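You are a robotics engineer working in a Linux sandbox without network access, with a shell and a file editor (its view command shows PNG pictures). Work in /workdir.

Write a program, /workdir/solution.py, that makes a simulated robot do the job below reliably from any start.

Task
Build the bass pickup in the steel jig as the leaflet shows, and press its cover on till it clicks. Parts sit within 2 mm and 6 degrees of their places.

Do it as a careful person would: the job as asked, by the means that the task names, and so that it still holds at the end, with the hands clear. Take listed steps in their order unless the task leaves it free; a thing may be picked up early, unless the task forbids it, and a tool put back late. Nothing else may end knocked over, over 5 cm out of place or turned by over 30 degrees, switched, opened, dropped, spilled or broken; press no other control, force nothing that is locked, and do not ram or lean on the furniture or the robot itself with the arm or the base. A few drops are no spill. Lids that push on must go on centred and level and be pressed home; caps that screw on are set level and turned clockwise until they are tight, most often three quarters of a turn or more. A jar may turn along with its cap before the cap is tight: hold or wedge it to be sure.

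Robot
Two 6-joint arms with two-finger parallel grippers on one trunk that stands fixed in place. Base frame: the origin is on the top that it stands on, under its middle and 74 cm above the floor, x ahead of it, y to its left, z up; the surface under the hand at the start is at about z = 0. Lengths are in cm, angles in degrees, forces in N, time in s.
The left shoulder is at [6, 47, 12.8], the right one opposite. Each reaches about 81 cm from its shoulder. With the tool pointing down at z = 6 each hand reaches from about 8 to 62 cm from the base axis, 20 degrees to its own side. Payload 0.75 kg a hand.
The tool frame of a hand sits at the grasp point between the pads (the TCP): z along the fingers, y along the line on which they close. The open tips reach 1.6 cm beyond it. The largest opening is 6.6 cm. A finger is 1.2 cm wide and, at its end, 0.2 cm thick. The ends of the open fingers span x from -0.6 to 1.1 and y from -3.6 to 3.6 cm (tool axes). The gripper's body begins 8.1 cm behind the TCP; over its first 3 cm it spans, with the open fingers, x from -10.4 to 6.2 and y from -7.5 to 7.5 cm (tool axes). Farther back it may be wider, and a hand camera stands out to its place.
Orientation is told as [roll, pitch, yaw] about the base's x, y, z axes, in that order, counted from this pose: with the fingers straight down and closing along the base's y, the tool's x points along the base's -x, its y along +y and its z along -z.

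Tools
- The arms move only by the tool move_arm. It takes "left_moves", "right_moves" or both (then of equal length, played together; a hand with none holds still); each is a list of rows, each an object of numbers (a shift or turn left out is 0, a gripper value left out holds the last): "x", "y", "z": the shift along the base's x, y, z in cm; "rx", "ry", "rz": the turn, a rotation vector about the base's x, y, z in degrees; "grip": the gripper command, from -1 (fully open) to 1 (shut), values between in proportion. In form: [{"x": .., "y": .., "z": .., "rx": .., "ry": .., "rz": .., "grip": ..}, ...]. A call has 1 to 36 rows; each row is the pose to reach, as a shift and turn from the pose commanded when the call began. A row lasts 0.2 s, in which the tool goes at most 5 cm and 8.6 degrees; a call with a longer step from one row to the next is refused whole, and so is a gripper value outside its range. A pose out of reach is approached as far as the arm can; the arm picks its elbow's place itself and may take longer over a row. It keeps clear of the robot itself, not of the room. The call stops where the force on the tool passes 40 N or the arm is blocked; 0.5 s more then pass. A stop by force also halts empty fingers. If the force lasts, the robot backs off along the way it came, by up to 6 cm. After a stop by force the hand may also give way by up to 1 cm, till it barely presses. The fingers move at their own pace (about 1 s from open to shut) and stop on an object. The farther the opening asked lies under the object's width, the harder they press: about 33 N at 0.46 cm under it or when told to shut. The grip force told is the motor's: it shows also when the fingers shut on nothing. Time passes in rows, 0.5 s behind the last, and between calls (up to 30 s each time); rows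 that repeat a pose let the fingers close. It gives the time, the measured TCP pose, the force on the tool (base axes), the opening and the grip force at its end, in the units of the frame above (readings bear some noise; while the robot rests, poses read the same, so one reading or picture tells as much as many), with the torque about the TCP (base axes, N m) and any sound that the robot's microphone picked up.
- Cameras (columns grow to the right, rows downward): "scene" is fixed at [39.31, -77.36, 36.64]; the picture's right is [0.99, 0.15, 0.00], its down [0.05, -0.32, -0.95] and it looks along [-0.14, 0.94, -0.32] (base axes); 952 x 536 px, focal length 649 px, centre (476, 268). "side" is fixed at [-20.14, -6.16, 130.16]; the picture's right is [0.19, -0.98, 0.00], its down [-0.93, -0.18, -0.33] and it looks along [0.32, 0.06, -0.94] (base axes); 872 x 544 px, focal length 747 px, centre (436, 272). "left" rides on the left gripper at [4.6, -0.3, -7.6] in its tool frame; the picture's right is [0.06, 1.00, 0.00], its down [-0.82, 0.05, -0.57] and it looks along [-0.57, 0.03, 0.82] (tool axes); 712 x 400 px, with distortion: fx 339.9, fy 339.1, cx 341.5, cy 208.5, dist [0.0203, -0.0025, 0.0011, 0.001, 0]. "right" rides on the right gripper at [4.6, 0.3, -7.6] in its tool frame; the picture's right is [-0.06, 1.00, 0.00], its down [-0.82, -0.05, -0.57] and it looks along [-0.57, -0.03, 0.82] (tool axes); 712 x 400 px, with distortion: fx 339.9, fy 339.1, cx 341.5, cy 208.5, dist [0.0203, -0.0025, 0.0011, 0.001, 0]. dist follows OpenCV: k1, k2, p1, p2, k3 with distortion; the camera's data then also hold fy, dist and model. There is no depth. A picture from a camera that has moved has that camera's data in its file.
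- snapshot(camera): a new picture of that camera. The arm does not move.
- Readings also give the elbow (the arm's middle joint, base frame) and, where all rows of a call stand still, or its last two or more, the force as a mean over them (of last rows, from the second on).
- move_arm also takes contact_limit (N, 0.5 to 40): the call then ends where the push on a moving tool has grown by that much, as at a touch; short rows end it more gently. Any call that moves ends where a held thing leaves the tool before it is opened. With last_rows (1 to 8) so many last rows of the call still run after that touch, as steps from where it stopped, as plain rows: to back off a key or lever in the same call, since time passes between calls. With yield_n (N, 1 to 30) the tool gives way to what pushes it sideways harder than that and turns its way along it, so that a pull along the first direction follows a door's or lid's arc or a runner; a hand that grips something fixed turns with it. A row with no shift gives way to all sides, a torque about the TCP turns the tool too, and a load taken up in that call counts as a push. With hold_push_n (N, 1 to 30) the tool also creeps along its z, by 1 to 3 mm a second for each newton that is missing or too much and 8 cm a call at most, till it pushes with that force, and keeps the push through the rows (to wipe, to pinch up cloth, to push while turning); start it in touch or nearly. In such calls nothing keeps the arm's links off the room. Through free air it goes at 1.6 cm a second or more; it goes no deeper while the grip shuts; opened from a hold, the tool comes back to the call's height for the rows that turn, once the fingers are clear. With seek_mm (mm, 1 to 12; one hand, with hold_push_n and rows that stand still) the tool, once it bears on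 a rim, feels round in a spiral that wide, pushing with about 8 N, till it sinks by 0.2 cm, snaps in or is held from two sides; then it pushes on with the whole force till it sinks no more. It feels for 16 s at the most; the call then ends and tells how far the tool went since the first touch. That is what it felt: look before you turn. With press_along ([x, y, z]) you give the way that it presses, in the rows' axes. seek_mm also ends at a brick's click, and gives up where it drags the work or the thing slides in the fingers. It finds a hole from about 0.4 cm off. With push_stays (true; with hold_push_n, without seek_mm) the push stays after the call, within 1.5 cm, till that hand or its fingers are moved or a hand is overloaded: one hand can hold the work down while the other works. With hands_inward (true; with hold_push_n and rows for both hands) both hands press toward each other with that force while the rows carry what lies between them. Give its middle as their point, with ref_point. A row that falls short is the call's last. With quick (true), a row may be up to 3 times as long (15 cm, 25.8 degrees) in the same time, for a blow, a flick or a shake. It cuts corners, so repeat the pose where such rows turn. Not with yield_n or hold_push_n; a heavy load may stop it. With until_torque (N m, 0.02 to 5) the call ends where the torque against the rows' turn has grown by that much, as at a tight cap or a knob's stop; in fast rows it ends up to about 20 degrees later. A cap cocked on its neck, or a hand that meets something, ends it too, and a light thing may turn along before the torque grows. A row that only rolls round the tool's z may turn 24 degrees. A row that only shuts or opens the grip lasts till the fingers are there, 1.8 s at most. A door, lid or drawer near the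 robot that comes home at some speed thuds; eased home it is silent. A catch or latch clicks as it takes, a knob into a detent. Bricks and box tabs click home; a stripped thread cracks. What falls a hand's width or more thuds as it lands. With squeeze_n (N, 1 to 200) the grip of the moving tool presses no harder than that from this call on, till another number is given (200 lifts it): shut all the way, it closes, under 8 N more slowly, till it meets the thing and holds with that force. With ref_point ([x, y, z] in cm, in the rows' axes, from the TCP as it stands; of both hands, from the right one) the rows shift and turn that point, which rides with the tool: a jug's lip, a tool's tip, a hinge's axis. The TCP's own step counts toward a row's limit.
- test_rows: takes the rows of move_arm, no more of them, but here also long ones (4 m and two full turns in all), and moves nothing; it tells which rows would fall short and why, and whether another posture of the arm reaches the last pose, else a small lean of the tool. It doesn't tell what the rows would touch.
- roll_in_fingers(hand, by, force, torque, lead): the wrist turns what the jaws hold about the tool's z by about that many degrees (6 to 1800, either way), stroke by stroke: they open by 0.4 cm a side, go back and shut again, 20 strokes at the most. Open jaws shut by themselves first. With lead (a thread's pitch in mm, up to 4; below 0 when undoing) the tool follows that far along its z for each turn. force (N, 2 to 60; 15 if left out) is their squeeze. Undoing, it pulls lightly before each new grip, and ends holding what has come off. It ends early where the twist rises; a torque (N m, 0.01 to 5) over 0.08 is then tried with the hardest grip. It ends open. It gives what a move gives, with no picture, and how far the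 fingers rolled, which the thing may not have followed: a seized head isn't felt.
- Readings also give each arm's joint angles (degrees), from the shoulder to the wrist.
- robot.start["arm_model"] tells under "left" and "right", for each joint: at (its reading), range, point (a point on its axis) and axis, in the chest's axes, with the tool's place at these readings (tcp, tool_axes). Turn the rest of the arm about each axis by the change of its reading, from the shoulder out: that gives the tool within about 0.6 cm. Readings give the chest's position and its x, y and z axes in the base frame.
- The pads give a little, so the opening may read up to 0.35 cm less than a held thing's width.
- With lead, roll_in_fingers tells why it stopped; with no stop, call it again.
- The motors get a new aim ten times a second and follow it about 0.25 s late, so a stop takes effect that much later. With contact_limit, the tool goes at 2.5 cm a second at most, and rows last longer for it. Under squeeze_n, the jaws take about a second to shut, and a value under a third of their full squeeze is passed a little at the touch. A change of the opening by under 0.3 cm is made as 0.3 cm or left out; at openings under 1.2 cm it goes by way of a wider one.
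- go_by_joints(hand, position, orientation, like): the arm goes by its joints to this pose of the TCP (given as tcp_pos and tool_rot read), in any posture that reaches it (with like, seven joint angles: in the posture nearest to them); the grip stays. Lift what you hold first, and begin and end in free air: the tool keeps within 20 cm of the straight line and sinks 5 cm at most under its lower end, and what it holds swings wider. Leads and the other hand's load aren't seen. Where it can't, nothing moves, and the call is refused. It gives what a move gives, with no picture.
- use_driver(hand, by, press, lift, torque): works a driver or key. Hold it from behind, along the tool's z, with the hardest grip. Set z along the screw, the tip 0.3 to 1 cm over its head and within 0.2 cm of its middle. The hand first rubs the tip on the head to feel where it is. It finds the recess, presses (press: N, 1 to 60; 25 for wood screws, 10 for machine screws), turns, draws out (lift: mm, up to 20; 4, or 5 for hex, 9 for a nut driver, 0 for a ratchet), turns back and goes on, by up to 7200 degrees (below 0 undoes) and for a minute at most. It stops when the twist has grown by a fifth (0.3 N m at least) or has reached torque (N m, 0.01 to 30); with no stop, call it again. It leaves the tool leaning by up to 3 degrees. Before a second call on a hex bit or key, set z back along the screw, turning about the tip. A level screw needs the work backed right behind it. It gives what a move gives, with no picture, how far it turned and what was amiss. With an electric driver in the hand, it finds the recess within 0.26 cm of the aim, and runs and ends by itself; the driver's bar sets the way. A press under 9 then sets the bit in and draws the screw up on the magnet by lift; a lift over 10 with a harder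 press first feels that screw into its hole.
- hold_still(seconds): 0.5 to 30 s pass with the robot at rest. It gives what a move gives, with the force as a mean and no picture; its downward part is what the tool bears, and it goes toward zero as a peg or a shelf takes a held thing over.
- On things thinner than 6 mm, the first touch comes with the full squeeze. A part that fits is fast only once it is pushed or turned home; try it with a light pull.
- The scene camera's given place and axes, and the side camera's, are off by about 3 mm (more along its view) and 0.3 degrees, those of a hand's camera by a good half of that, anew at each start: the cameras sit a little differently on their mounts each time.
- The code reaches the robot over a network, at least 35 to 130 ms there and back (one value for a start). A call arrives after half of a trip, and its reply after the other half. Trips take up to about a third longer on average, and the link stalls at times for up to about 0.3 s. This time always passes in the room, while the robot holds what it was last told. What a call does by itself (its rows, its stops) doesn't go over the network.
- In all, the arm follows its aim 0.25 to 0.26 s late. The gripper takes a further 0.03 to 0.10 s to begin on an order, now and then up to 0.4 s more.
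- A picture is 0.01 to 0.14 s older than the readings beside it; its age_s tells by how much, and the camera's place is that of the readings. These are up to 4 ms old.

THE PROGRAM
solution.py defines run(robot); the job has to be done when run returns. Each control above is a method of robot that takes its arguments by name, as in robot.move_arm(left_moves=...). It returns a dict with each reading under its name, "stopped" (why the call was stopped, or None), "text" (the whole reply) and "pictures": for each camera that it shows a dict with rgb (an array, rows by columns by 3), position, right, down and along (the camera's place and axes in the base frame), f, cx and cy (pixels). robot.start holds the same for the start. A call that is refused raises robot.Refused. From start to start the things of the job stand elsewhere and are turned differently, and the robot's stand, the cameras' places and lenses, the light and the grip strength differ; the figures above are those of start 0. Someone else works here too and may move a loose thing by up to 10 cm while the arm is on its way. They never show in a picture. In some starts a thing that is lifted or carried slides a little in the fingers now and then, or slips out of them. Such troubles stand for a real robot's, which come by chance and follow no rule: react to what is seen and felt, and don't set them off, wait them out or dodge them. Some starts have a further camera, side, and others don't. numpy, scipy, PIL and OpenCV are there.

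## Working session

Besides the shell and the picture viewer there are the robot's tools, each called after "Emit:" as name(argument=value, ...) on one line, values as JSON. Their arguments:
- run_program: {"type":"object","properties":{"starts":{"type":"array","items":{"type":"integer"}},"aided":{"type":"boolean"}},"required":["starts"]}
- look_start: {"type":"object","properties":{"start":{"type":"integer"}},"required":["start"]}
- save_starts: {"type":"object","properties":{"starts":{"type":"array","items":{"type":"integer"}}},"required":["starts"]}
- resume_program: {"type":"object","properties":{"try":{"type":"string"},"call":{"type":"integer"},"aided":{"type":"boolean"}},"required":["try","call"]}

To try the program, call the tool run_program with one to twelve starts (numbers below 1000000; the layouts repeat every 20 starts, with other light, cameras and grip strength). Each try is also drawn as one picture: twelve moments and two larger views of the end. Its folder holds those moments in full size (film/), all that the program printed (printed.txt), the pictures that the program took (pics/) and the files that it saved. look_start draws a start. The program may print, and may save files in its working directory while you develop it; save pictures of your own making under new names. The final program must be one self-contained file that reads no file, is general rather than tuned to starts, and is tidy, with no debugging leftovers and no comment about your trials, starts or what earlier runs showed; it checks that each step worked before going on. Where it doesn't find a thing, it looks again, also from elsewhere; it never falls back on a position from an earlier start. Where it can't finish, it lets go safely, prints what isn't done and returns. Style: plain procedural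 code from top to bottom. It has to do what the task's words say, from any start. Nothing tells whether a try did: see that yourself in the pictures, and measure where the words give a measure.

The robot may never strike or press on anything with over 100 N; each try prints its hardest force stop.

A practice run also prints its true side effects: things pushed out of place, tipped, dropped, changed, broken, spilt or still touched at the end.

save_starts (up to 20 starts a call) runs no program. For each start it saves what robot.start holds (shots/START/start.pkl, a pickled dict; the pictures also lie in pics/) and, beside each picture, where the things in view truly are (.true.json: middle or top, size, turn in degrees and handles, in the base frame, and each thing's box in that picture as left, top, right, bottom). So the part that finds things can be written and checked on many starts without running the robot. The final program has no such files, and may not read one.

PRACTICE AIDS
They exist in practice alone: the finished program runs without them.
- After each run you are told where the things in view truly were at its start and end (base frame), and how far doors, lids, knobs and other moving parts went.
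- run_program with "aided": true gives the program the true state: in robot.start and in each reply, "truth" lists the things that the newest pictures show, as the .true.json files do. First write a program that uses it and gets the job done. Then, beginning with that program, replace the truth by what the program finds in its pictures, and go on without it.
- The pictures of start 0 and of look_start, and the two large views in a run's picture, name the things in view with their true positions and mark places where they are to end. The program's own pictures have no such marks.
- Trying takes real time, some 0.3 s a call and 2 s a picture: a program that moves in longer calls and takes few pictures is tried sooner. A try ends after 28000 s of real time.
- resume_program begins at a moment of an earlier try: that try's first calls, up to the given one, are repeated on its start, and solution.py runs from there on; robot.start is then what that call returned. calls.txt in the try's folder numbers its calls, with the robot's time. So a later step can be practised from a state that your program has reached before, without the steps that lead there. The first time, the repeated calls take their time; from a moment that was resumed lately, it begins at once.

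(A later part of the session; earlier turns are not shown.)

Emit:
run_program(starts=[0,9,3,10], aided=true)

```text
start 0: the program ran to its end; ended at 1577 s after 934 calls; force stops 0; side effects: none; picture: runs/022_start0/film.png
truly, at the start (base frame, cm): base plate middle [40.8, 23.5, 1.8], turned -90.0 degrees; ferrite bar middle [22.2, 23.5, 2.0], turned -90.0 degrees; wound coil middle [37.5, 13.8, 1.2], turned 6.0 degrees; ferrite bar middle [26.8, 23.5, 2.0], turned -90.0 degrees; wound coil middle [22.9, 32.6, 1.5], turned -70.0 degrees; pole piece middle [40.9, -21.9, 1.8], turned 163.0 degrees; pole piece middle [17.4, -20.8, 0.9], turned 127.0 degrees; pole piece middle [16.8, -24.7, 0.9], turned 5.0 degrees; pole piece middle [18.6, -32.4, 0.9], turned 89.0 degrees; pole piece middle [42.5, -15.5, 1.8], turned -98.0 degrees; pole piece middle [35.4, -20.3, 1.8], turned 56.0 degrees; pole piece middle [34.4, -25.7, 1.8], turned -50.0 degrees; pole piece middle [34.0, -13.7, 1.8], turned -93.0 degrees; pickup cover middle [42.7, -8.5, 2.0], turned -91.0 degrees; pole board middle [32.8, -17.5, 0.7], turned -90.0 degrees; steel pickup jig middle [30.0, 3.0, 1.0], turned -90.0 degrees
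truly, at the end (base frame, cm): base plate middle [30.0, 3.0, 2.6], turned 90.0 degrees; ferrite bar middle [31.2, 3.0, 2.4], turned 89.0 degrees; wound coil middle [31.2, 3.0, 3.5], turned 90.0 degrees; ferrite bar middle [28.9, 3.0, 2.4], turned -89.0 degrees; wound coil middle [28.9, 3.0, 3.5], turned -90.0 degrees; pole piece middle [37.3, 3.6, 0.5], turned -85.0 degrees; pole piece middle [28.9, 2.1, 3.7], turned 33.0 degrees; pole piece middle [28.9, 0.3, 3.7], turned -88.0 degrees; pole piece middle [38.0, -2.0, 0.5], turned 42.0 degrees; pole piece middle [28.9, 5.7, 3.7], turned 89.0 degrees; pole piece middle [31.2, 2.1, 3.7], turned 150.0 degrees; pole piece middle [31.2, 0.3, 3.7], turned 33.0 degrees; pole piece middle [28.9, 3.9, 3.7], turned 176.0 degrees; pickup cover middle [42.7, -8.5, 2.0], turned -91.0 degrees; coil board middle [32.0, 23.5, 0.8], turned -90.0 degrees; pole board middle [32.8, -17.5, 0.7], turned -90.0 degrees
the pole sits badly
the fingers missed the pole
the pole sits badly
the pole sits badly
the pole sits badly
the right arm was stopped: stopped in row 4 (right hand): the held thing left the tool; the commanded pose is now the measured one
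the pole is not where it was
neither hand can take the pole where it lies
neither hand can take the pole where it lies
the fingers missed the pole
the fingers missed the pole
the fingers missed the pole
neither hand can take the pole where it lies
the fingers missed the pole
the pole is not where it was
neither hand can take the pole where it lies
the fingers missed the pole
neither hand can take the pole where it lies
the fingers missed the pole
Not done: pole 7, pole 8, cover 1
end t 1576.5 real 2891 built 11

start 9: the program ran to its end; ended at 2652 s after 1847 calls; force stops 0; side effects: none; picture: runs/022_start9/film.png
truly, at the start (base frame, cm): base plate middle [32.2, 25.3, 1.8], turned -4.0 degrees; ferrite bar middle [17.2, 18.5, 2.0], turned -90.0 degrees; wound coil middle [21.3, 28.0, 1.1], turned 0.0 degrees; ferrite bar middle [21.8, 18.5, 2.0], turned -90.0 degrees; wound coil middle [18.2, 11.0, 1.6], turned 25.0 degrees; pole piece middle [28.0, -12.9, 0.9], turned 77.0 degrees; pole piece middle [11.3, -20.7, 0.9], turned -59.0 degrees; pole piece middle [10.6, -25.1, 0.9], turned -22.0 degrees; pole piece middle [20.0, -35.1, 0.9], turned 32.0 degrees; pole piece middle [40.3, -14.2, 0.9], turned -160.0 degrees; pole piece middle [29.5, -29.7, 1.8], turned 11.0 degrees; pole piece middle [25.6, -30.2, 1.8], turned -87.0 degrees; pole piece middle [38.6, -28.5, 1.8], turned 141.0 degrees; pickup cover middle [29.9, -20.4, 2.1], turned -70.0 degrees; pole board middle [27.0, -22.5, 0.7], turned -90.0 degrees; leaflet middle [52.5, -2.0, 13.3], turned -90.0 degrees
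truly, at the end (base frame, cm): base plate middle [25.0, -1.9, 2.6], turned 90.0 degrees; ferrite bar middle [26.2, -1.9, 2.4], turned -90.0 degrees; wound coil middle [23.8, -1.9, 3.5], turned 90.0 degrees; ferrite bar middle [23.8, -1.9, 2.4], turned -90.0 degrees; wound coil middle [26.2, -1.9, 3.5], turned 90.0 degrees; pole piece middle [23.8, -4.6, 3.7], turned 87.0 degrees; pole piece middle [35.3, -3.7, 0.5], turned 117.0 degrees; pole piece middle [23.8, -2.8, 3.7], turned 59.0 degrees; pole piece middle [23.8, -1.0, 3.7], turned 84.0 degrees; pole piece middle [35.4, 1.8, 0.9], turned -151.0 degrees; pole piece middle [26.2, -4.6, 3.7], turned -124.0 degrees; pole piece middle [23.8, 0.8, 3.7], turned 2.0 degrees; pole piece middle [38.6, -28.5, 1.8], turned 141.0 degrees; pickup cover middle [29.9, -20.4, 2.1], turned -70.0 degrees; pole board middle [27.0, -22.5, 0.7], turned -90.0 degrees; coil board middle [27.0, 18.5, 0.8], turned -90.0 degrees
the bar does not go into its seat
the bar does not go into its seat
neither hand can take the bar where it lies
neither hand can take the bar where it lies
neither hand can take the bar where it lies
neither hand can take the bar where it lies
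neither hand can take the bar where it lies
neither hand can take the bar where it lies
neither hand can take the bar where it lies
neither hand can take the bar where it lies
neither hand can take the bar where it lies
neither hand can take the bar where it lies
neither hand can take the bar where it lies
neither hand can take the bar where it lies
neither hand can take the bar where it lies
neither hand can take the bar where it lies
neither hand can take the bar where it lies
neither hand can take the bar where it lies
the bar is not where it was
neither hand can take the bar where it lies
the coil does not go into its seat
the pole sits badly
the fingers missed the pole
the pole cannot be made out in the fingers
the fingers missed the pole
the pole does not go into its seat
the pole does not go into its seat
the pole does not go into its seat
the pole does not go into its seat
the pole does not go into its seat
the pole does not go into its seat
the pole does not go into its seat
the pole does not go into its seat
Not done: pole 5, pole 6, pole 7, pole 8, cover 1
end t 2651.7 real 5204 built 9

start 3: the program ran to its end; ended at 3951 s after 2405 calls; force stops 0; side effects: none; picture: runs/022_start3/film.png
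truly, at the start (base frame, cm): base plate middle [32.5, 32.3, 1.7], turned 58.0 degrees; ferrite bar middle [12.2, 23.5, 2.0], turned -90.0 degrees; wound coil middle [20.2, 23.5, 1.6], turned -90.0 degrees; ferrite bar middle [16.8, 23.5, 2.0], turned -90.0 degrees; wound coil middle [25.0, 23.5, 1.6], turned -90.0 degrees; pole piece middle [25.9, -10.9, 1.8], turned 54.0 degrees; pole piece middle [3.4, -21.8, 0.9], turned -176.0 degrees; pole piece middle [8.8, -18.9, 0.9], turned -172.0 degrees; pole piece middle [2.3, -28.8, 0.9], turned 8.0 degrees; pole piece middle [22.3, -24.7, 1.8], turned -62.0 degrees; pole piece middle [27.9, -7.2, 0.5], turned -1.0 degrees; pole piece middle [11.6, -9.5, 1.8], turned 22.0 degrees; pole piece middle [27.2, -25.1, 1.8], turned -106.0 degrees; pickup cover middle [33.6, -25.6, 1.8], turned 89.0 degrees; leaflet middle [47.5, 3.0, 13.3], turned -90.0 degrees; pole board middle [23.2, -16.6, 0.7], turned -91.0 degrees
truly, at the end (base frame, cm): base plate middle [20.0, 2.8, 2.6], turned -90.0 degrees; ferrite bar middle [18.9, 2.8, 2.4], turned 90.0 degrees; wound coil middle [26.8, 40.2, 0.7], turned -59.0 degrees; ferrite bar middle [21.2, 2.9, 2.4], turned 90.0 degrees; wound coil middle [19.2, 1.1, 3.4], turned -95.0 degrees; pole piece middle [25.9, -10.9, 1.8], turned 54.0 degrees; pole piece middle [3.4, -21.8, 0.9], turned -176.0 degrees; pole piece middle [8.8, -18.9, 0.9], turned -172.0 degrees; pole piece middle [2.3, -28.8, 0.9], turned 8.0 degrees; pole piece middle [22.3, -24.7, 1.8], turned -62.0 degrees; pole piece middle [27.9, -7.2, 0.5], turned -1.0 degrees; pole piece middle [11.6, -9.5, 1.8], turned 22.0 degrees; pole piece middle [27.2, -25.1, 1.8], turned -106.0 degrees; pickup cover middle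 [33.6, -25.6, 1.8], turned 89.0 degrees; coil board middle [22.0, 23.5, 0.8], turned -90.0 degrees; pole board middle [23.2, -16.6, 0.7], turned -91.0 degrees
the coil sits badly
the left arm was stopped: stopped in row 7 (left hand): the held thing left the tool; the commanded pose is now the measured one
the left arm was stopped: stopped in row 13 (left hand): the held thing left the tool; the commanded pose is now the measured one
the coil does not go into its seat
the coil does not go into its seat
the coil does not go into its seat
the coil does not go into its seat
the coil does not go into its seat
the coil does not go into its seat
the coil does not go into its seat
the coil does not go into its seat
the coil does not go into its seat
Not done: coil 1, coil 2, pole 1, pole 2, pole 3, pole 4, pole 5, pole 6, pole 7, pole 8, cover 1
end t 3950.6 real 11146 built 3

start 10: the program ran to its end; ended at 1343 s after 783 calls; force stops 0; side effects: none; picture: runs/022_start10/film.png
truly, at the start (base frame, cm): base plate middle [47.7, 26.9, 1.8], turned -91.0 degrees; ferrite bar middle [27.6, 27.3, 2.0], turned -91.0 degrees; wound coil middle [26.9, 37.4, 1.3], turned 63.0 degrees; ferrite bar middle [32.2, 27.2, 2.0], turned -91.0 degrees; wound coil middle [37.6, 22.1, 1.6], turned 74.0 degrees; pole piece middle [25.2, -2.7, 0.5], turned 6.0 degrees; pole piece middle [18.4, -25.2, 0.9], turned 6.0 degrees; pole piece middle [25.5, -26.6, 0.9], turned -155.0 degrees; pole piece middle [21.9, -23.1, 0.9], turned -47.0 degrees; pole piece middle [35.5, -21.1, 0.5], turned 0.0 degrees; pole piece middle [37.5, -17.1, 1.8], turned -67.0 degrees; pole piece middle [49.5, -15.6, 1.8], turned -11.0 degrees; pole piece middle [41.5, -17.0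, 1.8], turned 40.0 degrees; pickup cover middle [42.0, -7.0, 2.1], turned -141.0 degrees; pole board middle [37.8, -10.9, 0.7], turned -84.0 degrees; steel pickup jig middle [35.0, 8.0, 1.0], turned -90.0 degrees
truly, at the end (base frame, cm): base plate middle [35.0, 8.0, 2.6], turned -90.0 degrees; ferrite bar middle [33.9, 8.0, 2.4], turned -90.0 degrees; wound coil middle [36.2, 7.9, 3.5], turned -90.0 degrees; ferrite bar middle [36.2, 7.9, 2.4], turned 90.0 degrees; wound coil middle [33.9, 7.9, 3.5], turned 90.0 degrees; pole piece middle [36.2, 8.9, 3.7], turned 167.0 degrees; pole piece middle [33.9, 5.3, 3.7], turned -91.0 degrees; pole piece middle [33.9, 8.9, 3.7], turned 116.0 degrees; pole piece middle [33.9, 7.1, 3.7], turned -138.0 degrees; pole piece middle [36.2, 10.7, 3.7], turned -44.0 degrees; pole piece middle [33.9, 10.7, 3.7], turned -154.0 degrees; pole piece middle [36.2, 7.1, 3.7], turned 127.0 degrees; pole piece middle [36.2, 5.3, 3.7], turned -43.0 degrees; pickup cover middle [35.0, 8.0, 3.2], turned -90.0 degrees; coil board middle [37.3, 27.2, 0.8], turned -91.0 degrees; pole board middle [37.8, -10.9, 0.7], turned -84.0 degrees
neither hand can take the bar where it lies
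neither hand can take the bar where it lies
the pole does not go into its seat
the pole is not where it was
neither hand can take the pole where it lies
neither hand can take the pole where it lies
neither hand can take the pole where it lies
neither hand can take the pole where it lies
neither hand can take the pole where it lies
the pole is not where it was
the pole is not where it was
neither hand can take the pole where it lies
the fingers missed the pole
the pole is not where it was
the pole sits badly
Not done: the click
end t 1342.7 real 2178 built 14
```

```bash
cd /workdir; awk '/PART cover/{f=1} f' runs/022_start10/log.txt | cut -c1-1100
```

```text
1240 #732 v209 PART cover 0
1248 #735 v210   again 0.03 cover [41.89 -7.    2.17] sh 0.95/177 | est-true [-0.1  0.   0.1] tilt 0/0
1252 #737 v211   again 0.04 cover [41.91 -7.02  2.14] sh 0.93/177 | est-true [-0.1 -0.   0. ] tilt 0/0
1258 #740 v211    settle mm [ 0.2 -0.9 -0.5] [-0.1  0.1 -0.1]
1259 #741 v211  picked right w 5.0 pinch [-3.16  0.    1.5 ] axis [ 0.14  0.   -0.99] q [49. 30. 83. -0. 58. 10.]
1263 #743 v212    held mm [ 0.3 -0.2 -0.1] deg [ 0.4 -0.  -0.4] sh 0.89/166 pinch [-3.19  0.01  1.51] w 5.0
1263 #743 v212   aim side 0.35 h 4.17 work [-0.4  0.2 -0.6] sh 0.86/66 | est-true [-0.2 -0.1  0.1] tilt 1/1 F [-4.8, -6.8, 0.4]
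1263 #743 v212    lift 0.00
1272 #749 v212    settle mm [ 0.1 -0.6  0.4] [-0.1  0.1 -0.1]
1272 #750 v213    held mm [0.1 0.  0.4] deg [ 0.  -0.5  0.1] sh 0.89/166 pinch [-3.19  0.01  1.5 ] w 5.0
1272 #750 v213   aim side 0.04 h 2.31 work [-0.2  0.2 -0.5] sh 0.96/55 | est-true [-0.2 -0.   0.1] tilt 1/1 F [5.5, 9.2, 2.5]
1275 #752 v214    held mm [ 0. -0. -0.] deg [-0. -0. -0.] sh 0.89/166 pinch [-3.19  0.01  1.5 ] w 5.0
1275 #752 v214   aim side 0.10 h 0.94 work [ 0.5  0.2 -0. ] sh 0.91/34 | est-true [-0.1 -0.1  0.1] tilt 0/1 F [10.6, 16.8, 2.5]
1283 #757 v215  seated cover mm [ 0.1 -0.6  2.6] deg [ 0.1 -0.5  0.3] sh 1.00/52 | est-true [-0.1 -0.2  0.1] tilt 1/0
1283 #757 v215  offset mm [-0.3 -0.1  0. ] deg [ 0.   0.  -0.2]
1283 #757 v215 PART press 0
1301 #765 v216 PUSH 14 ['stopped', 'text', 'time', 'left_tcp_pos', 'left_tool_rot', 'left_force', 'left_mean force', 'left_ft_torque', 'left_gripper_width', 'left_grip_force', 'left_joint angles', 'left_elbow', 'right_tcp_pos', 'right_tool_rot', 'right_force', 'right_mean force', 'right_ft_torque', 'right_gripper_width', 'right_grip_force', 'right_joint angles', 'right_elbow', "left joints allow a turn about the tool's z of", 'chest position', 'chest axes', 'truth', 'pictures'] time: 1305.5 / left_tcp_pos: [35.26, 8.26, 6.04] / left_tool_rot: [-1.3, 0.5, 89.3] / left_force: [-0.3, -0.7, 17.9] / left_mean force: [-0.08, -0.37, 16.03] / left_ft_torque: [0.37, 0.21, 0.01] / left_gripper_width: 0.0 / left_grip_force: 23.7 / left_joint angles: [53.2, 29.3, 0.0, 80.3, -0.7, 69.2, 142.8] / left_elbow: [17.91, 31.11, 36.11] / right_tcp_pos: [20.09, -40.58, 21.81] / right_tool_rot: [1.4, 20.0, 1.1] / right_force: [1.5, 1.1, 0.7] / right_mean force: [1.2, 0.89, 0.07] / right_ft_torque: [0.11, -0.14, -0.02] / right_gripper_width: 6.59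 / right_grip_force: 0.1 / right_joint angles: [16.1, -26.7, 
1314 #772 v217 PUSH 22 ['stopped', 'text', 'time', 'left_tcp_pos', 'left_tool_rot', 'left_force', 'left_mean force', 'left_ft_torque', 'left_gripper_width', 'left_grip_force', 'left_joint angles', 'left_elbow', 'right_tcp_pos', 'right_tool_rot', 'right_force', 'right_mean force', 'right_ft_torque', 'right_gripper_width', 'right_grip_force', 'right_joint angles', 'right_elbow', "left joints allow a turn about the tool's z of", 'chest position', 'chest axes', 'heard', 'truth', 'pictures'] time: 1319.1 / left_tcp_pos: [35.16, 8.13, 5.91] / left_tool_rot: [-1.5, 0.8, 89.3] / left_force: [-2.7, 4.2, 25.7] / left_mean force: [-1.92, 2.83, 22.35] / left_ft_torque: [0.47, 0.36, 0.04] / left_gripper_width: 0.0 / left_grip_force: 24.2 / left_joint angles: [53.4, 29.2, 0.0, 80.6, -0.7, 68.6, 143.0] / left_elbow: [17.79, 31.11, 36.11] / right_tcp_pos: [20.09, -40.6, 21.79] / right_tool_rot: [1.4, 20.1, 1.1] / right_force: [-0.1, -0.2, 0.8] / right_mean force: [0.73, 0.37, -0.09] / right_ft_torque: [0.0, -0.04, 0.01] / right_gripper_width: 6.59 / right_grip_force: 0.1 / right_joint angles: [16.1,
1329 #779 v218 PUSH 30 ['stopped', 'text', 'time', 'left_tcp_pos', 'left_tool_rot', 'left_force', 'left_mean force', 'left_ft_torque', 'left_gripper_width', 'left_grip_force', 'left_joint angles', 'left_elbow', 'right_tcp_pos', 'right_tool_rot', 'right_force', 'right_mean force', 'right_ft_torque', 'right_gripper_width', 'right_grip_force', 'right_joint angles', 'right_elbow', "left joints allow a turn about the tool's z of", 'chest position', 'chest axes', 'truth', 'pictures'] time: 1333.8 / left_tcp_pos: [35.12, 8.14, 5.92] / left_tool_rot: [-1.6, 0.9, 89.3] / left_force: [-9.0, 9.2, 34.5] / left_mean force: [-5.7, 6.69, 29.69]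 / left_ft_torque: [0.68, 0.41, -0.04] / left_gripper_width: 0.0 / left_grip_force: 23.3 / left_joint angles: [53.4, 29.1, 0.0, 80.9, -0.8, 68.3, 143.0] / left_elbow: [17.8, 31.09, 36.08] / right_tcp_pos: [20.08, -40.61, 21.8] / right_tool_rot: [1.4, 20.1, 1.0] / right_force: [0.9, 0.6, -0.3] / right_mean force: [0.47, 0.03, -0.25] / right_ft_torque: [-0.01, -0.01, 0.0] / right_gripper_width: 6.59 / right_grip_force: 0.1 / right_joint angles: [16.1, -26.7, 0.
1336 #781 v218 clicked False
```

```bash
cd /workdir; grep -v "settle\|again\|lift" runs/022_start3/log.txt | cut -c1-170 | awk '/PART coil/{f=1} f' | head -50
```

```text
 276 #149 v43 PART coil 0
 295 #159 v45  picked left w 2.12 pinch [-1.03  0.    0.94] axis [-0.  0. -1.] q [ 47.   1. 129.   5.  52. 134.]
 300 #161 v46    held mm [ 0.9 -0.3 -0.2] deg [-0.5 -0.1  0. ] sh 0.68/119 pinch [-1.12  0.02  0.96] w 2.12
 300 #161 v46   aim side 0.40 h 1.67 work [-0.3  0.3  0.2] sh 0.84/94 | est-true [-0.3  1.6  0.2] tilt 0/2 F [-1.9, 7.2, -2.4]
 304 #165 v47    held mm [-0.4 -0.2  0.2] deg [-0.8  0.8  0. ] sh 0.69/118 pinch [-1.09  0.02  0.92] w 2.12
 304 #165 v47   aim side 0.13 h 0.95 work [-0.4  0.2 -0.3] sh 0.83/84 | est-true [-0.4  1.6  0.2] tilt 1/1 F [2.2, -6.7, 4.3]
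 311 #170 v48    held mm [ 0.4 -0.1 -0. ] deg [-0.3 -0.9 -0. ] sh 0.73/114 pinch [-1.11  0.03  0.94] w 2.12
 311 #170 v48   aim side 0.09 h 0.96 work [-0.5  0.1 -0.2] sh 0.85/85 | est-true [-0.3  1.6  0.2] tilt 1/2 F [-1.3, 0.5, 0.2]
 311 #171 v49    held mm [ 0.1 -0.1  0.2] deg [-0.1 -0.6 -0.1] sh 0.70/113 pinch [-1.11  0.03  0.94] w 2.12
 311 #171 v49   aim side 0.08 h 0.98 work [-0.4  0.  -0.2] sh 0.81/84 | est-true [-0.4  1.6  0.2] tilt 1/2 F [-1.3, 0.5, 0.2]
 311 #172 v50    held mm [ 0.   0.1 -0.1] deg [0.3 0.1 0. ] sh 0.74/113 pinch [-1.12  0.03  0.95] w 2.12
 311 #172 v50   aim side 0.07 h 0.96 work [-0.4  0.1 -0.1] sh 0.81/84 | est-true [-0.4  1.6  0.2] tilt 1/2 F [-1.3, 0.5, 0.2]
 314 #174 v51    held mm [-0.2 -0.1 -0. ] deg [-0.7  0.6 -0. ] sh 0.76/113 pinch [-1.11  0.03  0.94] w 2.12
 314 #174 v51   aim side 0.20 h 0.76 work [-0.4  0.1  0. ] sh 0.81/91 | est-true [-0.4  1.7  0.1] tilt 1/2 F [1.3, -6.2, 5.7]
 317 #176 v52    held mm [-0.1  0.  -0.3] deg [0.  0.9 0. ] sh 0.69/114 pinch [-1.12  0.03  0.95] w 2.12
 317 #176 v52   aim side 0.16 h 1.45 work [-0.4  0.1  0.2] sh 0.82/87 | est-true [-0.4  1.6  0.1] tilt 2/2 F [-0.3, 1.0, 0.9]
 325 #183 v53    held mm [-0.   0.1 -0. ] deg [ 0.3  0.1 -0. ] sh 0.79/114 pinch [-1.12  0.03  0.95] w 2.12
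 325 #183 v53   aim side 0.10 h 0.97 work [-0.5  0.2  0.2] sh 0.84/86 | est-true [-0.4  1.6  0.1] tilt 1/1 F [0.4, -1.6, -0.7]
 325 #184 v54    held mm [0.1 0.  0.1] deg [ 0.2 -0.4 -0. ] sh 0.72/113 pinch [-1.12  0.03  0.95] w 2.12
 325 #184 v54   aim side 0.10 h 0.98 work [-0.5  0.2  0.1] sh 0.81/89 | est-true [-0.4  1.6  0.1] tilt 1/1 F [0.4, -1.6, -0.7]
 325 #185 v55    held mm [0. 0. 0.] deg [ 0.1 -0.  -0. ] sh 0.66/113 pinch [-1.12  0.03  0.95] w 2.12
 325 #185 v55   aim side 0.09 h 0.98 work [-0.5  0.2  0.1] sh 0.79/92 | est-true [-0.4  1.6  0.1] tilt 1/1 F [0.4, -1.6, -0.7]
 325 #186 v56    held mm [-0.1  0.1 -0. ] deg [0.3 0.3 0. ] sh 0.69/118 pinch [-1.11  0.02  0.95] w 2.12
 325 #186 v56   aim side 0.10 h 0.97 work [-0.5  0.3  0.1] sh 0.80/86 | est-true [-0.4  1.6  0.1] tilt 1/1 F [0.4, -1.6, -0.7]
 325 #187 v57    held mm [ 0.  -0.  -0.1] deg [-0.2  0.1  0. ] sh 0.70/119 pinch [-1.12  0.02  0.96] w 2.12
 325 #187 v57   aim side 0.09 h 0.96 work [-0.4  0.2  0.2] sh 0.81/89 | est-true [-0.4  1.6  0.1] tilt 1/1 F [0.4, -1.6, -0.7]
 329 #189 v58    held mm [-1.3  0.  -1.1] deg [0.1 6.4 0. ] sh 0.73/118 pinch [-1.1   0.02  0.95] w 2.12
 329 #189 v58   aim side 0.35 h 0.40 work [-0.2  0.1  0.3] sh 0.87/91 | est-true [-0.4  1.6 -0. ] tilt 7/6 F [0.4, 2.8, 3.5]
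 331 #191 v59    held mm [-0.1 -0.  -0.1] deg [-0.   0.6  0. ] sh 0.67/118 pinch [-1.1   0.03  0.94] w 2.12
 331 #191 v59   aim side 0.21 h 1.18 work [-0.6  0.   0.2] sh 0.78/83 | est-true [-0.3  1.6 -0.1] tilt 7/6 F [-1.2, 6.2, -4.0]
 339 #197 v60    held mm [ 0.5 -0.2 -0.8] deg [-0.5  0.1 -0. ] sh 0.55/119 pinch [-1.15  0.03  1.02] w 2.12
 339 #197 v60   aim side 0.06 h 0.87 work [-0.4  0.4  0.3] sh 0.88/90 | est-true [-0.4  1.6  0.1] tilt 0/4 F [0.6, -0.9, -0.7]
 339 #198 v61    held mm [-0.6  0.1  0.2] deg [ 0.8  2.6 -0.3] sh 0.59/115 pinch [-1.13  0.03  0.94] w 2.12
 339 #198 v61   aim side 0.14 h 0.89 work [-0.4  0.4  0.3] sh 0.83/90 | est-true [-0.4  1.6  0.1] tilt 3/4 F [0.6, -0.9, -0.7]
 345 #203 v62    held mm [-0.2  0.1 -0.3] deg [0.2 1.  0.1] sh 0.62/120 pinch [-1.13  0.03  0.95] w 2.12
 345 #203 v62   aim side 0.14 h 0.99 work [-0.3  0.6  0.3] sh 0.84/91 | est-true [-0.4  1.7  0.1] tilt 1/3 F [-2.0, 4.1, -1.9]
 347 #205 v63    held mm [-0.   0.1 -0.2] deg [ 0.7  0.6 -0.1] sh 0.63/120 pinch [-1.14  0.02  0.97] w 2.12
 347 #205 v63   aim side 0.09 h 0.78 work [-0.4  0.4  0.7] sh 0.79/91 | est-true [-0.4  1.6  0.1] tilt 1/2 F [-2.8, 9.7, -3.5]
 350 #207 v64    held mm [-1.4  0.2 -1.6] deg [0.1 6.3 0.3] sh 0.68/119 pinch [-1.11  0.01  1.01] w 2.12
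 350 #207 v64   aim side 0.19 h 0.33 work [-0.4  0.5  0.6] sh 0.79/91 | est-true [-0.4  1.7 -0.1] tilt 6/6 F [1.1, -1.9, 3.7]
 357 #212 v65  seated coil mm [-1.4 -0.1  3.5] deg [0.1 5.7 0. ] sh 0.83/192 | est-true [-0.4  1.7 -0.1] tilt 6/6
 357 #212 v65 TROUBLE in inspect the coil sits badly
 377 #223 v67  picked left w 2.14 pinch [-0.89  0.    0.71] axis [ 0.01  0.   -1.  ] q [ 72.  23.  92.   6.  60. 160.]
 377 #224 v67 REPLY move_arm stopped in row 7 (left hand): the held thing left the tool; the commanded pose is now the measured one []
 381 #226 v67 TROUBLE in send the left arm was stopped: stopped in row 7 (left hand): the held thing left the tool; the commanded pose is now the measured one
 392 #232 v69  looked about [18.55  2.36  9.94] co[ 33. -26.   2.]0.94 co[20.1 23.3  1.5]0.91 po[11.1 -9.6  1.9]0.71 po[11.2 24.6  1.6]0.53 po[ 25.4 -11.2   1.9]0.71 po[2
 410 #241 v71  picked left w 2.14 pinch [-1.   -0.    0.81] axis [ 0. -0. -1.] q [ 59.  -2. 132.   2.  50. 148.]
 410 #242 v71 REPLY move_arm stopped in row 13 (left hand): the held thing left the tool; the commanded pose is now the measured one []
 416 #244 v71 TROUBLE in send the left arm was stopped: stopped in row 13 (left hand): the held thing left the tool; the commanded pose is now the measured one
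 428 #251 v73  looked about [19.87  6.85 10.41] co[ 33. -26.   2.]0.94 po[11.1 -9.6  1.9]0.71 po[11.2 24.6  1.6]0.53 po[ 25.4 -11.2   1.9]0.71 po[27.5 -7.5  0.6]0.50 po[ 
```

```bash
cd /workdir; ls; wc -l parts/* harness.py
```

```text
__pycache__
ba.py
build.py
dbg.py
dev.py
ed.py
harness.py
kin.py
kin0.py
lg.py
models.py
mont.py
mot.py
parts
parts_old
pics
plot.py
prog.py
runs
shots
solution.py
start0
sv.py
t1.py
t10.py
t11.py
t12.py
t13.py
t14.py
t2.py
t3.py
t4.py
t5.py
t6.py
t7.py
t8.py
t9.py
tmp
vis.py
  184 parts/p1_geometry.py
  168 parts/p2_motion.py
  292 parts/p3_vision.py
  272 parts/p4_finder.py
  188 parts/p5_planning.py
   97 parts/p6_survey.py
  375 parts/p7_build.py
   83 harness.py
 1659 total
```

```bash
cd /workdir; cat parts/p1* parts/p2*
```

```text
"""Builds the bass pickup in its jig: base plate, two bars, two coils, eight poles, cover.

Lengths are in cm. A pose is a 4 x 4 matrix. A part's frame sits in the middle of its
underside, with x along its length and z up.
"""
import cv2
import numpy as np
from scipy.spatial.transform import Rotation

SIDE = {"left": 1, "right": -1}
TOOL_DOWN = np.diag([-1.0, 1.0, -1.0, 1.0])
UPPER_ARM, FOREARM, HAND, ELBOW_SET = 30.594, 30.0, 20.0, 11.31

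state = {}
arms = {}


class Trouble(Exception):
    """A step did not go as planned."""


# ---------------------------------------------------------------- poses

def turn(axis, degrees):
    """Poses turned about axis 0, 1 or 2."""
    angle = np.radians(degrees)
    pose = np.tile(np.eye(4), np.shape(angle) + (1, 1))
    i, j = (axis + 1) % 3, (axis + 2) % 3
    pose[..., i, i] = pose[..., j, j] = np.cos(angle)
    pose[..., j, i] = np.sin(angle)
    pose[..., i, j] = -np.sin(angle)
    return pose


def shift(x=0.0, y=0.0, z=0.0):
    offset = np.stack(np.broadcast_arrays(x, y, z), -1)
    pose = np.tile(np.eye(4), offset.shape[:-1] + (1, 1))
    pose[..., :3, 3] = offset
    return pose


def invert(pose):
    return np.linalg.inv(pose)


def apply(pose, points):
    return np.asarray(points) @ np.swapaxes(pose[..., :3, :3], -1, -2) + pose[..., None, :3, 3]


def from_twist(twist):
    """The pose for a shift and a rotation vector (radians)."""
    pose = shift(*twist[:3])
    pose[:3, :3] = cv2.Rodrigues(np.array(twist[3:], float))[0]
    return pose


def to_twist(pose):
    return np.concatenate([pose[..., :3, 3], Rotation.from_matrix(pose[..., :3, :3]).as_rotvec()], -1)


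def heading(pose):
    return np.degrees(np.arctan2(pose[1, 0], pose[0, 0]))


def tilt(pose):
    return np.degrees(np.arccos(np.clip(pose[..., 2, 2], -1, 1)))


def unit(vector):
    return vector / (np.linalg.norm(vector, axis=-1, keepdims=True) + 1e-12)


def grid(*axes):
    return [a.ravel() for a in np.meshgrid(*axes, indexing="ij")]


# ---------------------------------------------------------------- arm model

def shoulder(hand):
    return shift(6, 47 * SIDE[hand], 12.8)


def forward(hand, q):
    """The tool pose that six joint angles give on an ideal arm."""
    q, sign = np.moveaxis(q, -1, 0), -SIDE[hand]
    return (shoulder(hand) @ turn(2, sign * q[0]) @ turn(1, q[1] + ELBOW_SET) @ shift(z=UPPER_ARM)
            @ turn(1, q[2] - ELBOW_SET) @ shift(z=FOREARM) @ turn(2, sign * q[3]) @ turn(1, q[4])
            @ turn(2, sign * q[5]) @ shift(z=HAND))


def backward(hand, tool):
    """The joint angles of an ideal arm for a tool pose."""
    x, y, z = np.moveaxis(tool[..., :3, 3] - HAND * tool[..., :3, 2] - shoulder(hand)[:3, 3], -1, 0)
    bend = np.arccos(np.clip((x * x + y * y + z * z - UPPER_ARM ** 2 - FOREARM ** 2)
                             / (2 * UPPER_ARM * FOREARM), -1, 1))
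    lean = np.arctan2(np.hypot(x, y), z) - np.arctan2(FOREARM * np.sin(bend), UPPER_ARM + FOREARM * np.cos(bend))
    waist, lean, bend = np.degrees([np.arctan2(y, x), lean, bend])
    wrist = turn(1, -lean - bend) @ turn(2, -waist) @ tool
    roll, spin = np.degrees([np.arctan2(wrist[..., 1, 2], wrist[..., 0, 2]),
                             np.arctan2(wrist[..., 2, 1], -wrist[..., 2, 0])])
    sign = -SIDE[hand]
    return np.stack([sign * waist, lean - ELBOW_SET, bend + ELBOW_SET, sign * roll, tilt(wrist), sign * spin], -1)


def weight_load(q):
    """How hard the arm's own weight loads the shoulder and the elbow (about 1 at work)."""
    elbow = np.sin(np.radians(q[..., 1] + q[..., 2]))
    return np.stack([0.92 * np.sin(np.radians(q[..., 1] + ELBOW_SET)) + 0.6 * elbow, elbow], -1)


# What is unknown about each arm, with its likely size: six joint offsets and the bending of
# two joints (degrees), then the twists of the arm's foot and of its camera.
ARM_DOUBT = np.array([2, 1, 1, 3, 2, 4, 0.5, 0.5,
                      0.15, 0.15, 0.15, 0.002, 0.002, 0.002,
                      0.2, 0.2, 0.35, 0.004, 0.004, 0.004])


def joint_error(q, errors):
    error = errors[:6] + np.zeros_like(q)
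    error[..., 1:3] += errors[6:8] * (weight_load(q) - 1)
    return error


def foot_error(hand, errors):
    return shoulder(hand) @ from_twist(errors[8:14]) @ invert(shoulder(hand))


def tool_pose(hand, q, errors=None):
    """Where the tool truly is when the joints read q."""
    errors = arms[hand]["errors"] if errors is None else errors
    return foot_error(hand, errors) @ forward(hand, q + joint_error(q, errors))


def joints_for(hand, tool):
    """What the joints read when the tool truly is at this pose."""
    errors = arms[hand]["errors"]
    q = backward(hand, invert(foot_error(hand, errors)) @ tool)
    return q - joint_error(q - errors[:6], errors)


def camera_mount(hand, errors=None):
    errors = arms[hand]["errors"] if errors is None else errors
    return arms[hand]["mount"] @ from_twist(errors[14:])


def camera_pose(view):
    return tool_pose(view["hand"], view["q"]) @ camera_mount(view["hand"])


def jig_pose(place=None):
    x, y, yaw = state["jig"] if place is None else place
    return shift(x, y) @ turn(2, yaw)


def calibration_misfit(values):
    """How badly a guess of the jig's place and of both arms' errors explains all sightings."""
    misfit = []
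    for hand, errors in zip(SIDE, values[3:].reshape(2, -1)):
        arm = arms[hand]
        to_camera = invert(camera_mount(hand, errors))
        misfit.append(errors / ARM_DOUBT)
        for seen, weight in arm["finger sightings"]:
            misfit.append(weight @ to_twist(invert(seen) @ to_camera))
        if arm["jig sightings"]:
            q, seen, weight = (np.array(column) for column in zip(*arm["jig sightings"]))
            expected = to_camera @ invert(tool_pose(hand, q, errors)) @ jig_pose(values[:3])
            miss = (weight @ to_twist(invert(seen) @ expected)[..., None])[..., 0]
            misfit.append((miss / (1 + (miss ** 2).sum(1, keepdims=True) / 40) ** 0.25).ravel())
    return np.concatenate(misfit)


def calibrate(rounds=2):
    """Updates the jig's place and the errors of both arms."""
    values = np.concatenate([state["jig"]] + [arms[hand]["errors"] for hand in SIDE])
    scale = np.concatenate([[3, 3, 10], ARM_DOUBT, ARM_DOUBT])
    for _ in range(rounds):
        misfit = calibration_misfit(values)
        slope = np.array([calibration_misfit(values + step) - misfit for step in np.diag(scale * 1e-4)]) / 1e-4
        values = values - scale * np.linalg.solve(slope @ slope.T + 0.01 * np.eye(len(values)), slope @ misfit)
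    state["jig"] = values[:3]
    for hand, errors in zip(SIDE, values[3:].reshape(2, -1)):
        arms[hand]["errors"] = errors


# ---------------------------------------------------------------- motion

WIDEST = 6.6
JOINT_LOW = np.array([-65, -90, 24, -150, 12, -172])
JOINT_HIGH = np.array([76.4, 66, 170, 150, 123, 172])


def read_pose(hand):
    reply = state["reply"]
    pose = shift(*reply[hand + "_tcp_pos"])
    pose[:3, :3] = Rotation.from_euler("xyz", reply[hand + "_tool_rot"], degrees=True).as_matrix()
    return pose @ TOOL_DOWN


def read_joints(hand):
    return backward(hand, read_pose(hand))


def read_opening(hand):
    return state["reply"][hand + "_gripper_width"]


def tool_now(hand):
    return tool_pose(hand, read_joints(hand))


def slack(q):
    """The command lead that just bears the arm's weight, and the further lead that friction takes up."""
    load = weight_load(q)[0]
    return np.array([0, -0.95 * load, -0.4, 0, 0, 0]), np.array([0.03, 0.45 + 0.5 * abs(load), 0.12, 0, 0, 0])


def as_row(start, pose):
    step = np.concatenate([pose[:3, 3] - start[:3, 3], np.degrees(to_twist(pose @ invert(start))[3:])])
    return dict(zip(("x", "y", "z", "rx", "ry", "rz"), map(float, step)))


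def set_command(hand, q):
    """Sends the arm to q outright, after which the pose that it is commanded to is known."""
    pose = forward(hand, q)
    angles = Rotation.from_matrix((pose @ TOOL_DOWN)[:3, :3]).as_euler("xyz", degrees=True)
    state["reply"] = state["robot"].go_by_joints(hand=hand, position=pose[:3, 3].tolist(), orientation=angles.tolist())
    arms[hand].update(command=q, lead=np.zeros(6), way=np.zeros(6))


def back_off(hand):
    """Lifts the hand a little after a call that left its commanded pose unknown."""
    state["reply"] = state["robot"].move_arm(**{hand + "_moves": [{"z": z} for z in (1.0, 2.5, 4.0, 4.0)]})
    q = np.clip(read_joints(hand), JOINT_LOW, JOINT_HIGH - 1)
    set_command(hand, q + slack(q)[0])


def send(hand, commands, opening=None, **options):
    """Plays joint commands as rows of tool poses."""
    arm, poses = arms[hand], []
    start, last = forward(hand, arm["command"]), arm["command"]
    for command in commands:
        path = forward(hand, np.linspace(last, command, 13))
        step = np.linalg.norm(to_twist(invert(path[:-1]) @ path[1:]).reshape(-1, 2, 3), axis=2)
        count = int(12 * (step / [4.5, 0.125]).max()) + 1
        poses += list(forward(hand, np.linspace(last, command, count + 1)[1:]))
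        last = command
    while poses:
        rows = []
        for pose in poses[:36]:
            row = as_row(start, pose)
            if np.linalg.norm([row["rx"], row["ry"], row["rz"]]) > 80:
                break
            rows.append(row if opening is None else dict(row, grip=float(1 - 2 * min(opening, WIDEST) / WIDEST)))
        reply = state["reply"] = state["robot"].move_arm(**{hand + "_moves": rows}, **options)
        start, poses = poses[len(rows) - 1], poses[len(rows):]
        if reply["stopped"] or "out of reach" in reply["text"] or \
                np.linalg.norm(read_pose(hand)[:3, 3] - start[:3, 3]) > 4:
            back_off(hand)
            raise Trouble("the %s arm was stopped: %s" % (hand, reply["stopped"] or "it fell short"))
    arm["command"] = last


def follow(hand, path, opening=None, learn=0.5):
    """Moves through joint readings, leading each joint by its sag and friction.

    The move ends with a small shake of the shoulder's command, which lets the joints come to
    rest close to their aim. What they still miss is added to the lead.
    """
    arm, last, commands = arms[hand], read_joints(hand), []
    for q in path:
        arm["way"] = np.where(abs(q - last) > 0.02, np.sign(q - last), arm["way"] * [1, 0, 1, 1, 1, 1])
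        sag, friction = slack(q)
        way = arm["way"][1]
        lead = sag + arm["lead"] + arm["way"] * friction + [0, arm["shoulder lead"][way], 0, 0, 0, 0]
        if way and not commands:
            commands.append(last + lead)
        commands.append(q + lead)
        last = q
    rest, shake = commands[-1].copy(), np.array([0, 0.4, 0, 0, 0, 0])
    rest[1] = last[1] + sag[1]
    commands = commands + commands[-1:] if way else commands[:-1]
    send(hand, commands + [rest - shake, rest + shake, rest], opening)
    miss = learn * np.clip(last - read_joints(hand), -0.5, 0.5)
    arm["lead"] = np.clip(arm["lead"] + miss * [1, 0, 1, 1, 1, 1], -0.8, 0.8)
    if way:
        arm["shoulder lead"][way] = np.clip(arm["shoulder lead"][way] + miss[1], -1, 1)


def reachable(q):
    return np.all((q > JOINT_LOW - 4) & (q < JOINT_HIGH + [0.4, 2, 4, 4, 2, 2]), -1)


def glide(hand, goal, opening=None, pace=1.5):
    """Moves the tool along a straight line and slows down toward its end."""
    start = tool_now(hand)
    twist = to_twist(invert(start) @ goal)
    count = int(max(np.linalg.norm(twist[:3]) / pace, np.linalg.norm(twist[3:]) / 0.08)) + 2
    shares = 1 - (1 - np.arange(1, count + 1) / count) ** 1.6
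    path = joints_for(hand, np.array([start @ from_twist(twist * share) for share in shares]))
    if not reachable(path[-1]):
        raise Trouble("the %s arm cannot reach there" % hand)
    follow(hand, np.clip(path, JOINT_LOW - 4, JOINT_HIGH + [0.4, 2, 4, 4, 2, 2]), opening)


def settle(hand, goal, point, across=0.04, upright=0.07, tries=7):
    """Creeps until a point that rides with the tool is where the goal pose puts it.

    Small errors are left to the light joints, since the shoulder sticks. Returns the miss.
    """
    point = np.append(point, 1)
    weight = np.array([1, 1, 0.6, 2, 2, 4])

    def gap(tools, tool):
        return np.concatenate([((tools - tool) @ point)[..., :3], to_twist(tools @ invert(tool))[..., 3:]], -1)

    for attempt in range(tries + 1):
        q = read_joints(hand)
        tool = tool_pose(hand, q)
        miss = gap(goal, tool)
        ease = 1 + 0.1 * attempt
        if attempt == tries or (np.hypot(*miss[:2]) + 3 * max(abs(miss[5]) - 0.004, 0) < across * ease
                                and abs(miss[2]) < upright * ease and np.hypot(*miss[3:5]) < 0.025):
            return miss
        slope = (gap(tool_pose(hand, q + 0.01 * np.eye(6)), tool) / 0.01 * weight).T
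        step = np.linalg.solve(slope, miss * weight)
        if abs(step[1]) < 0.3:
            step = np.insert(np.linalg.lstsq(np.delete(slope, 1, 1), miss * weight, rcond=None)[0], 1, 0)
            step *= 0.6 if np.linalg.norm(miss[:3]) < 0.12 else 0.8
        step = np.clip(step, -3, 3)
        sag = slack(q)
        kept = arms[hand]["command"] - q - sag[0] - arms[hand]["way"] * sag[1]
        arms[hand]["lead"] = np.clip(kept * [1, 0, 1, 1, 1, 1], -0.8, 0.8)
        follow(hand, [np.minimum(q + step, JOINT_HIGH + [0.4, 2, 4, 4, 2, 2])], learn=0.5 if step[1] else 0)


def set_opening(hand, opening, rows=4, **options):
    send(hand, [arms[hand]["command"]] * rows, opening, **options)


def wake(robot):
    state.clear()
    state.update(robot=robot, reply=robot.start, things=[], built=[], boards=[], offset=np.eye(4),
                 leaflet=(MAP_X[-1], MAP_Y[0], MAP_Y[-1]))
    for hand in SIDE:
        arms[hand] = {"errors": np.zeros(len(ARM_DOUBT)), "shoulder lead": {-1: -0.2, 0: 0.0, 1: -0.1},
                      "mount": invert(read_pose(hand)) @ picture_pose(robot.start["pictures"][hand]),
                      "finger sightings": [], "jig sightings": [], "table tone": np.array([-0.24, -0.2, 4.7])}
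    for hand in SIDE:
        q = read_joints(hand)
        set_command(hand, q + slack(q)[0])
```

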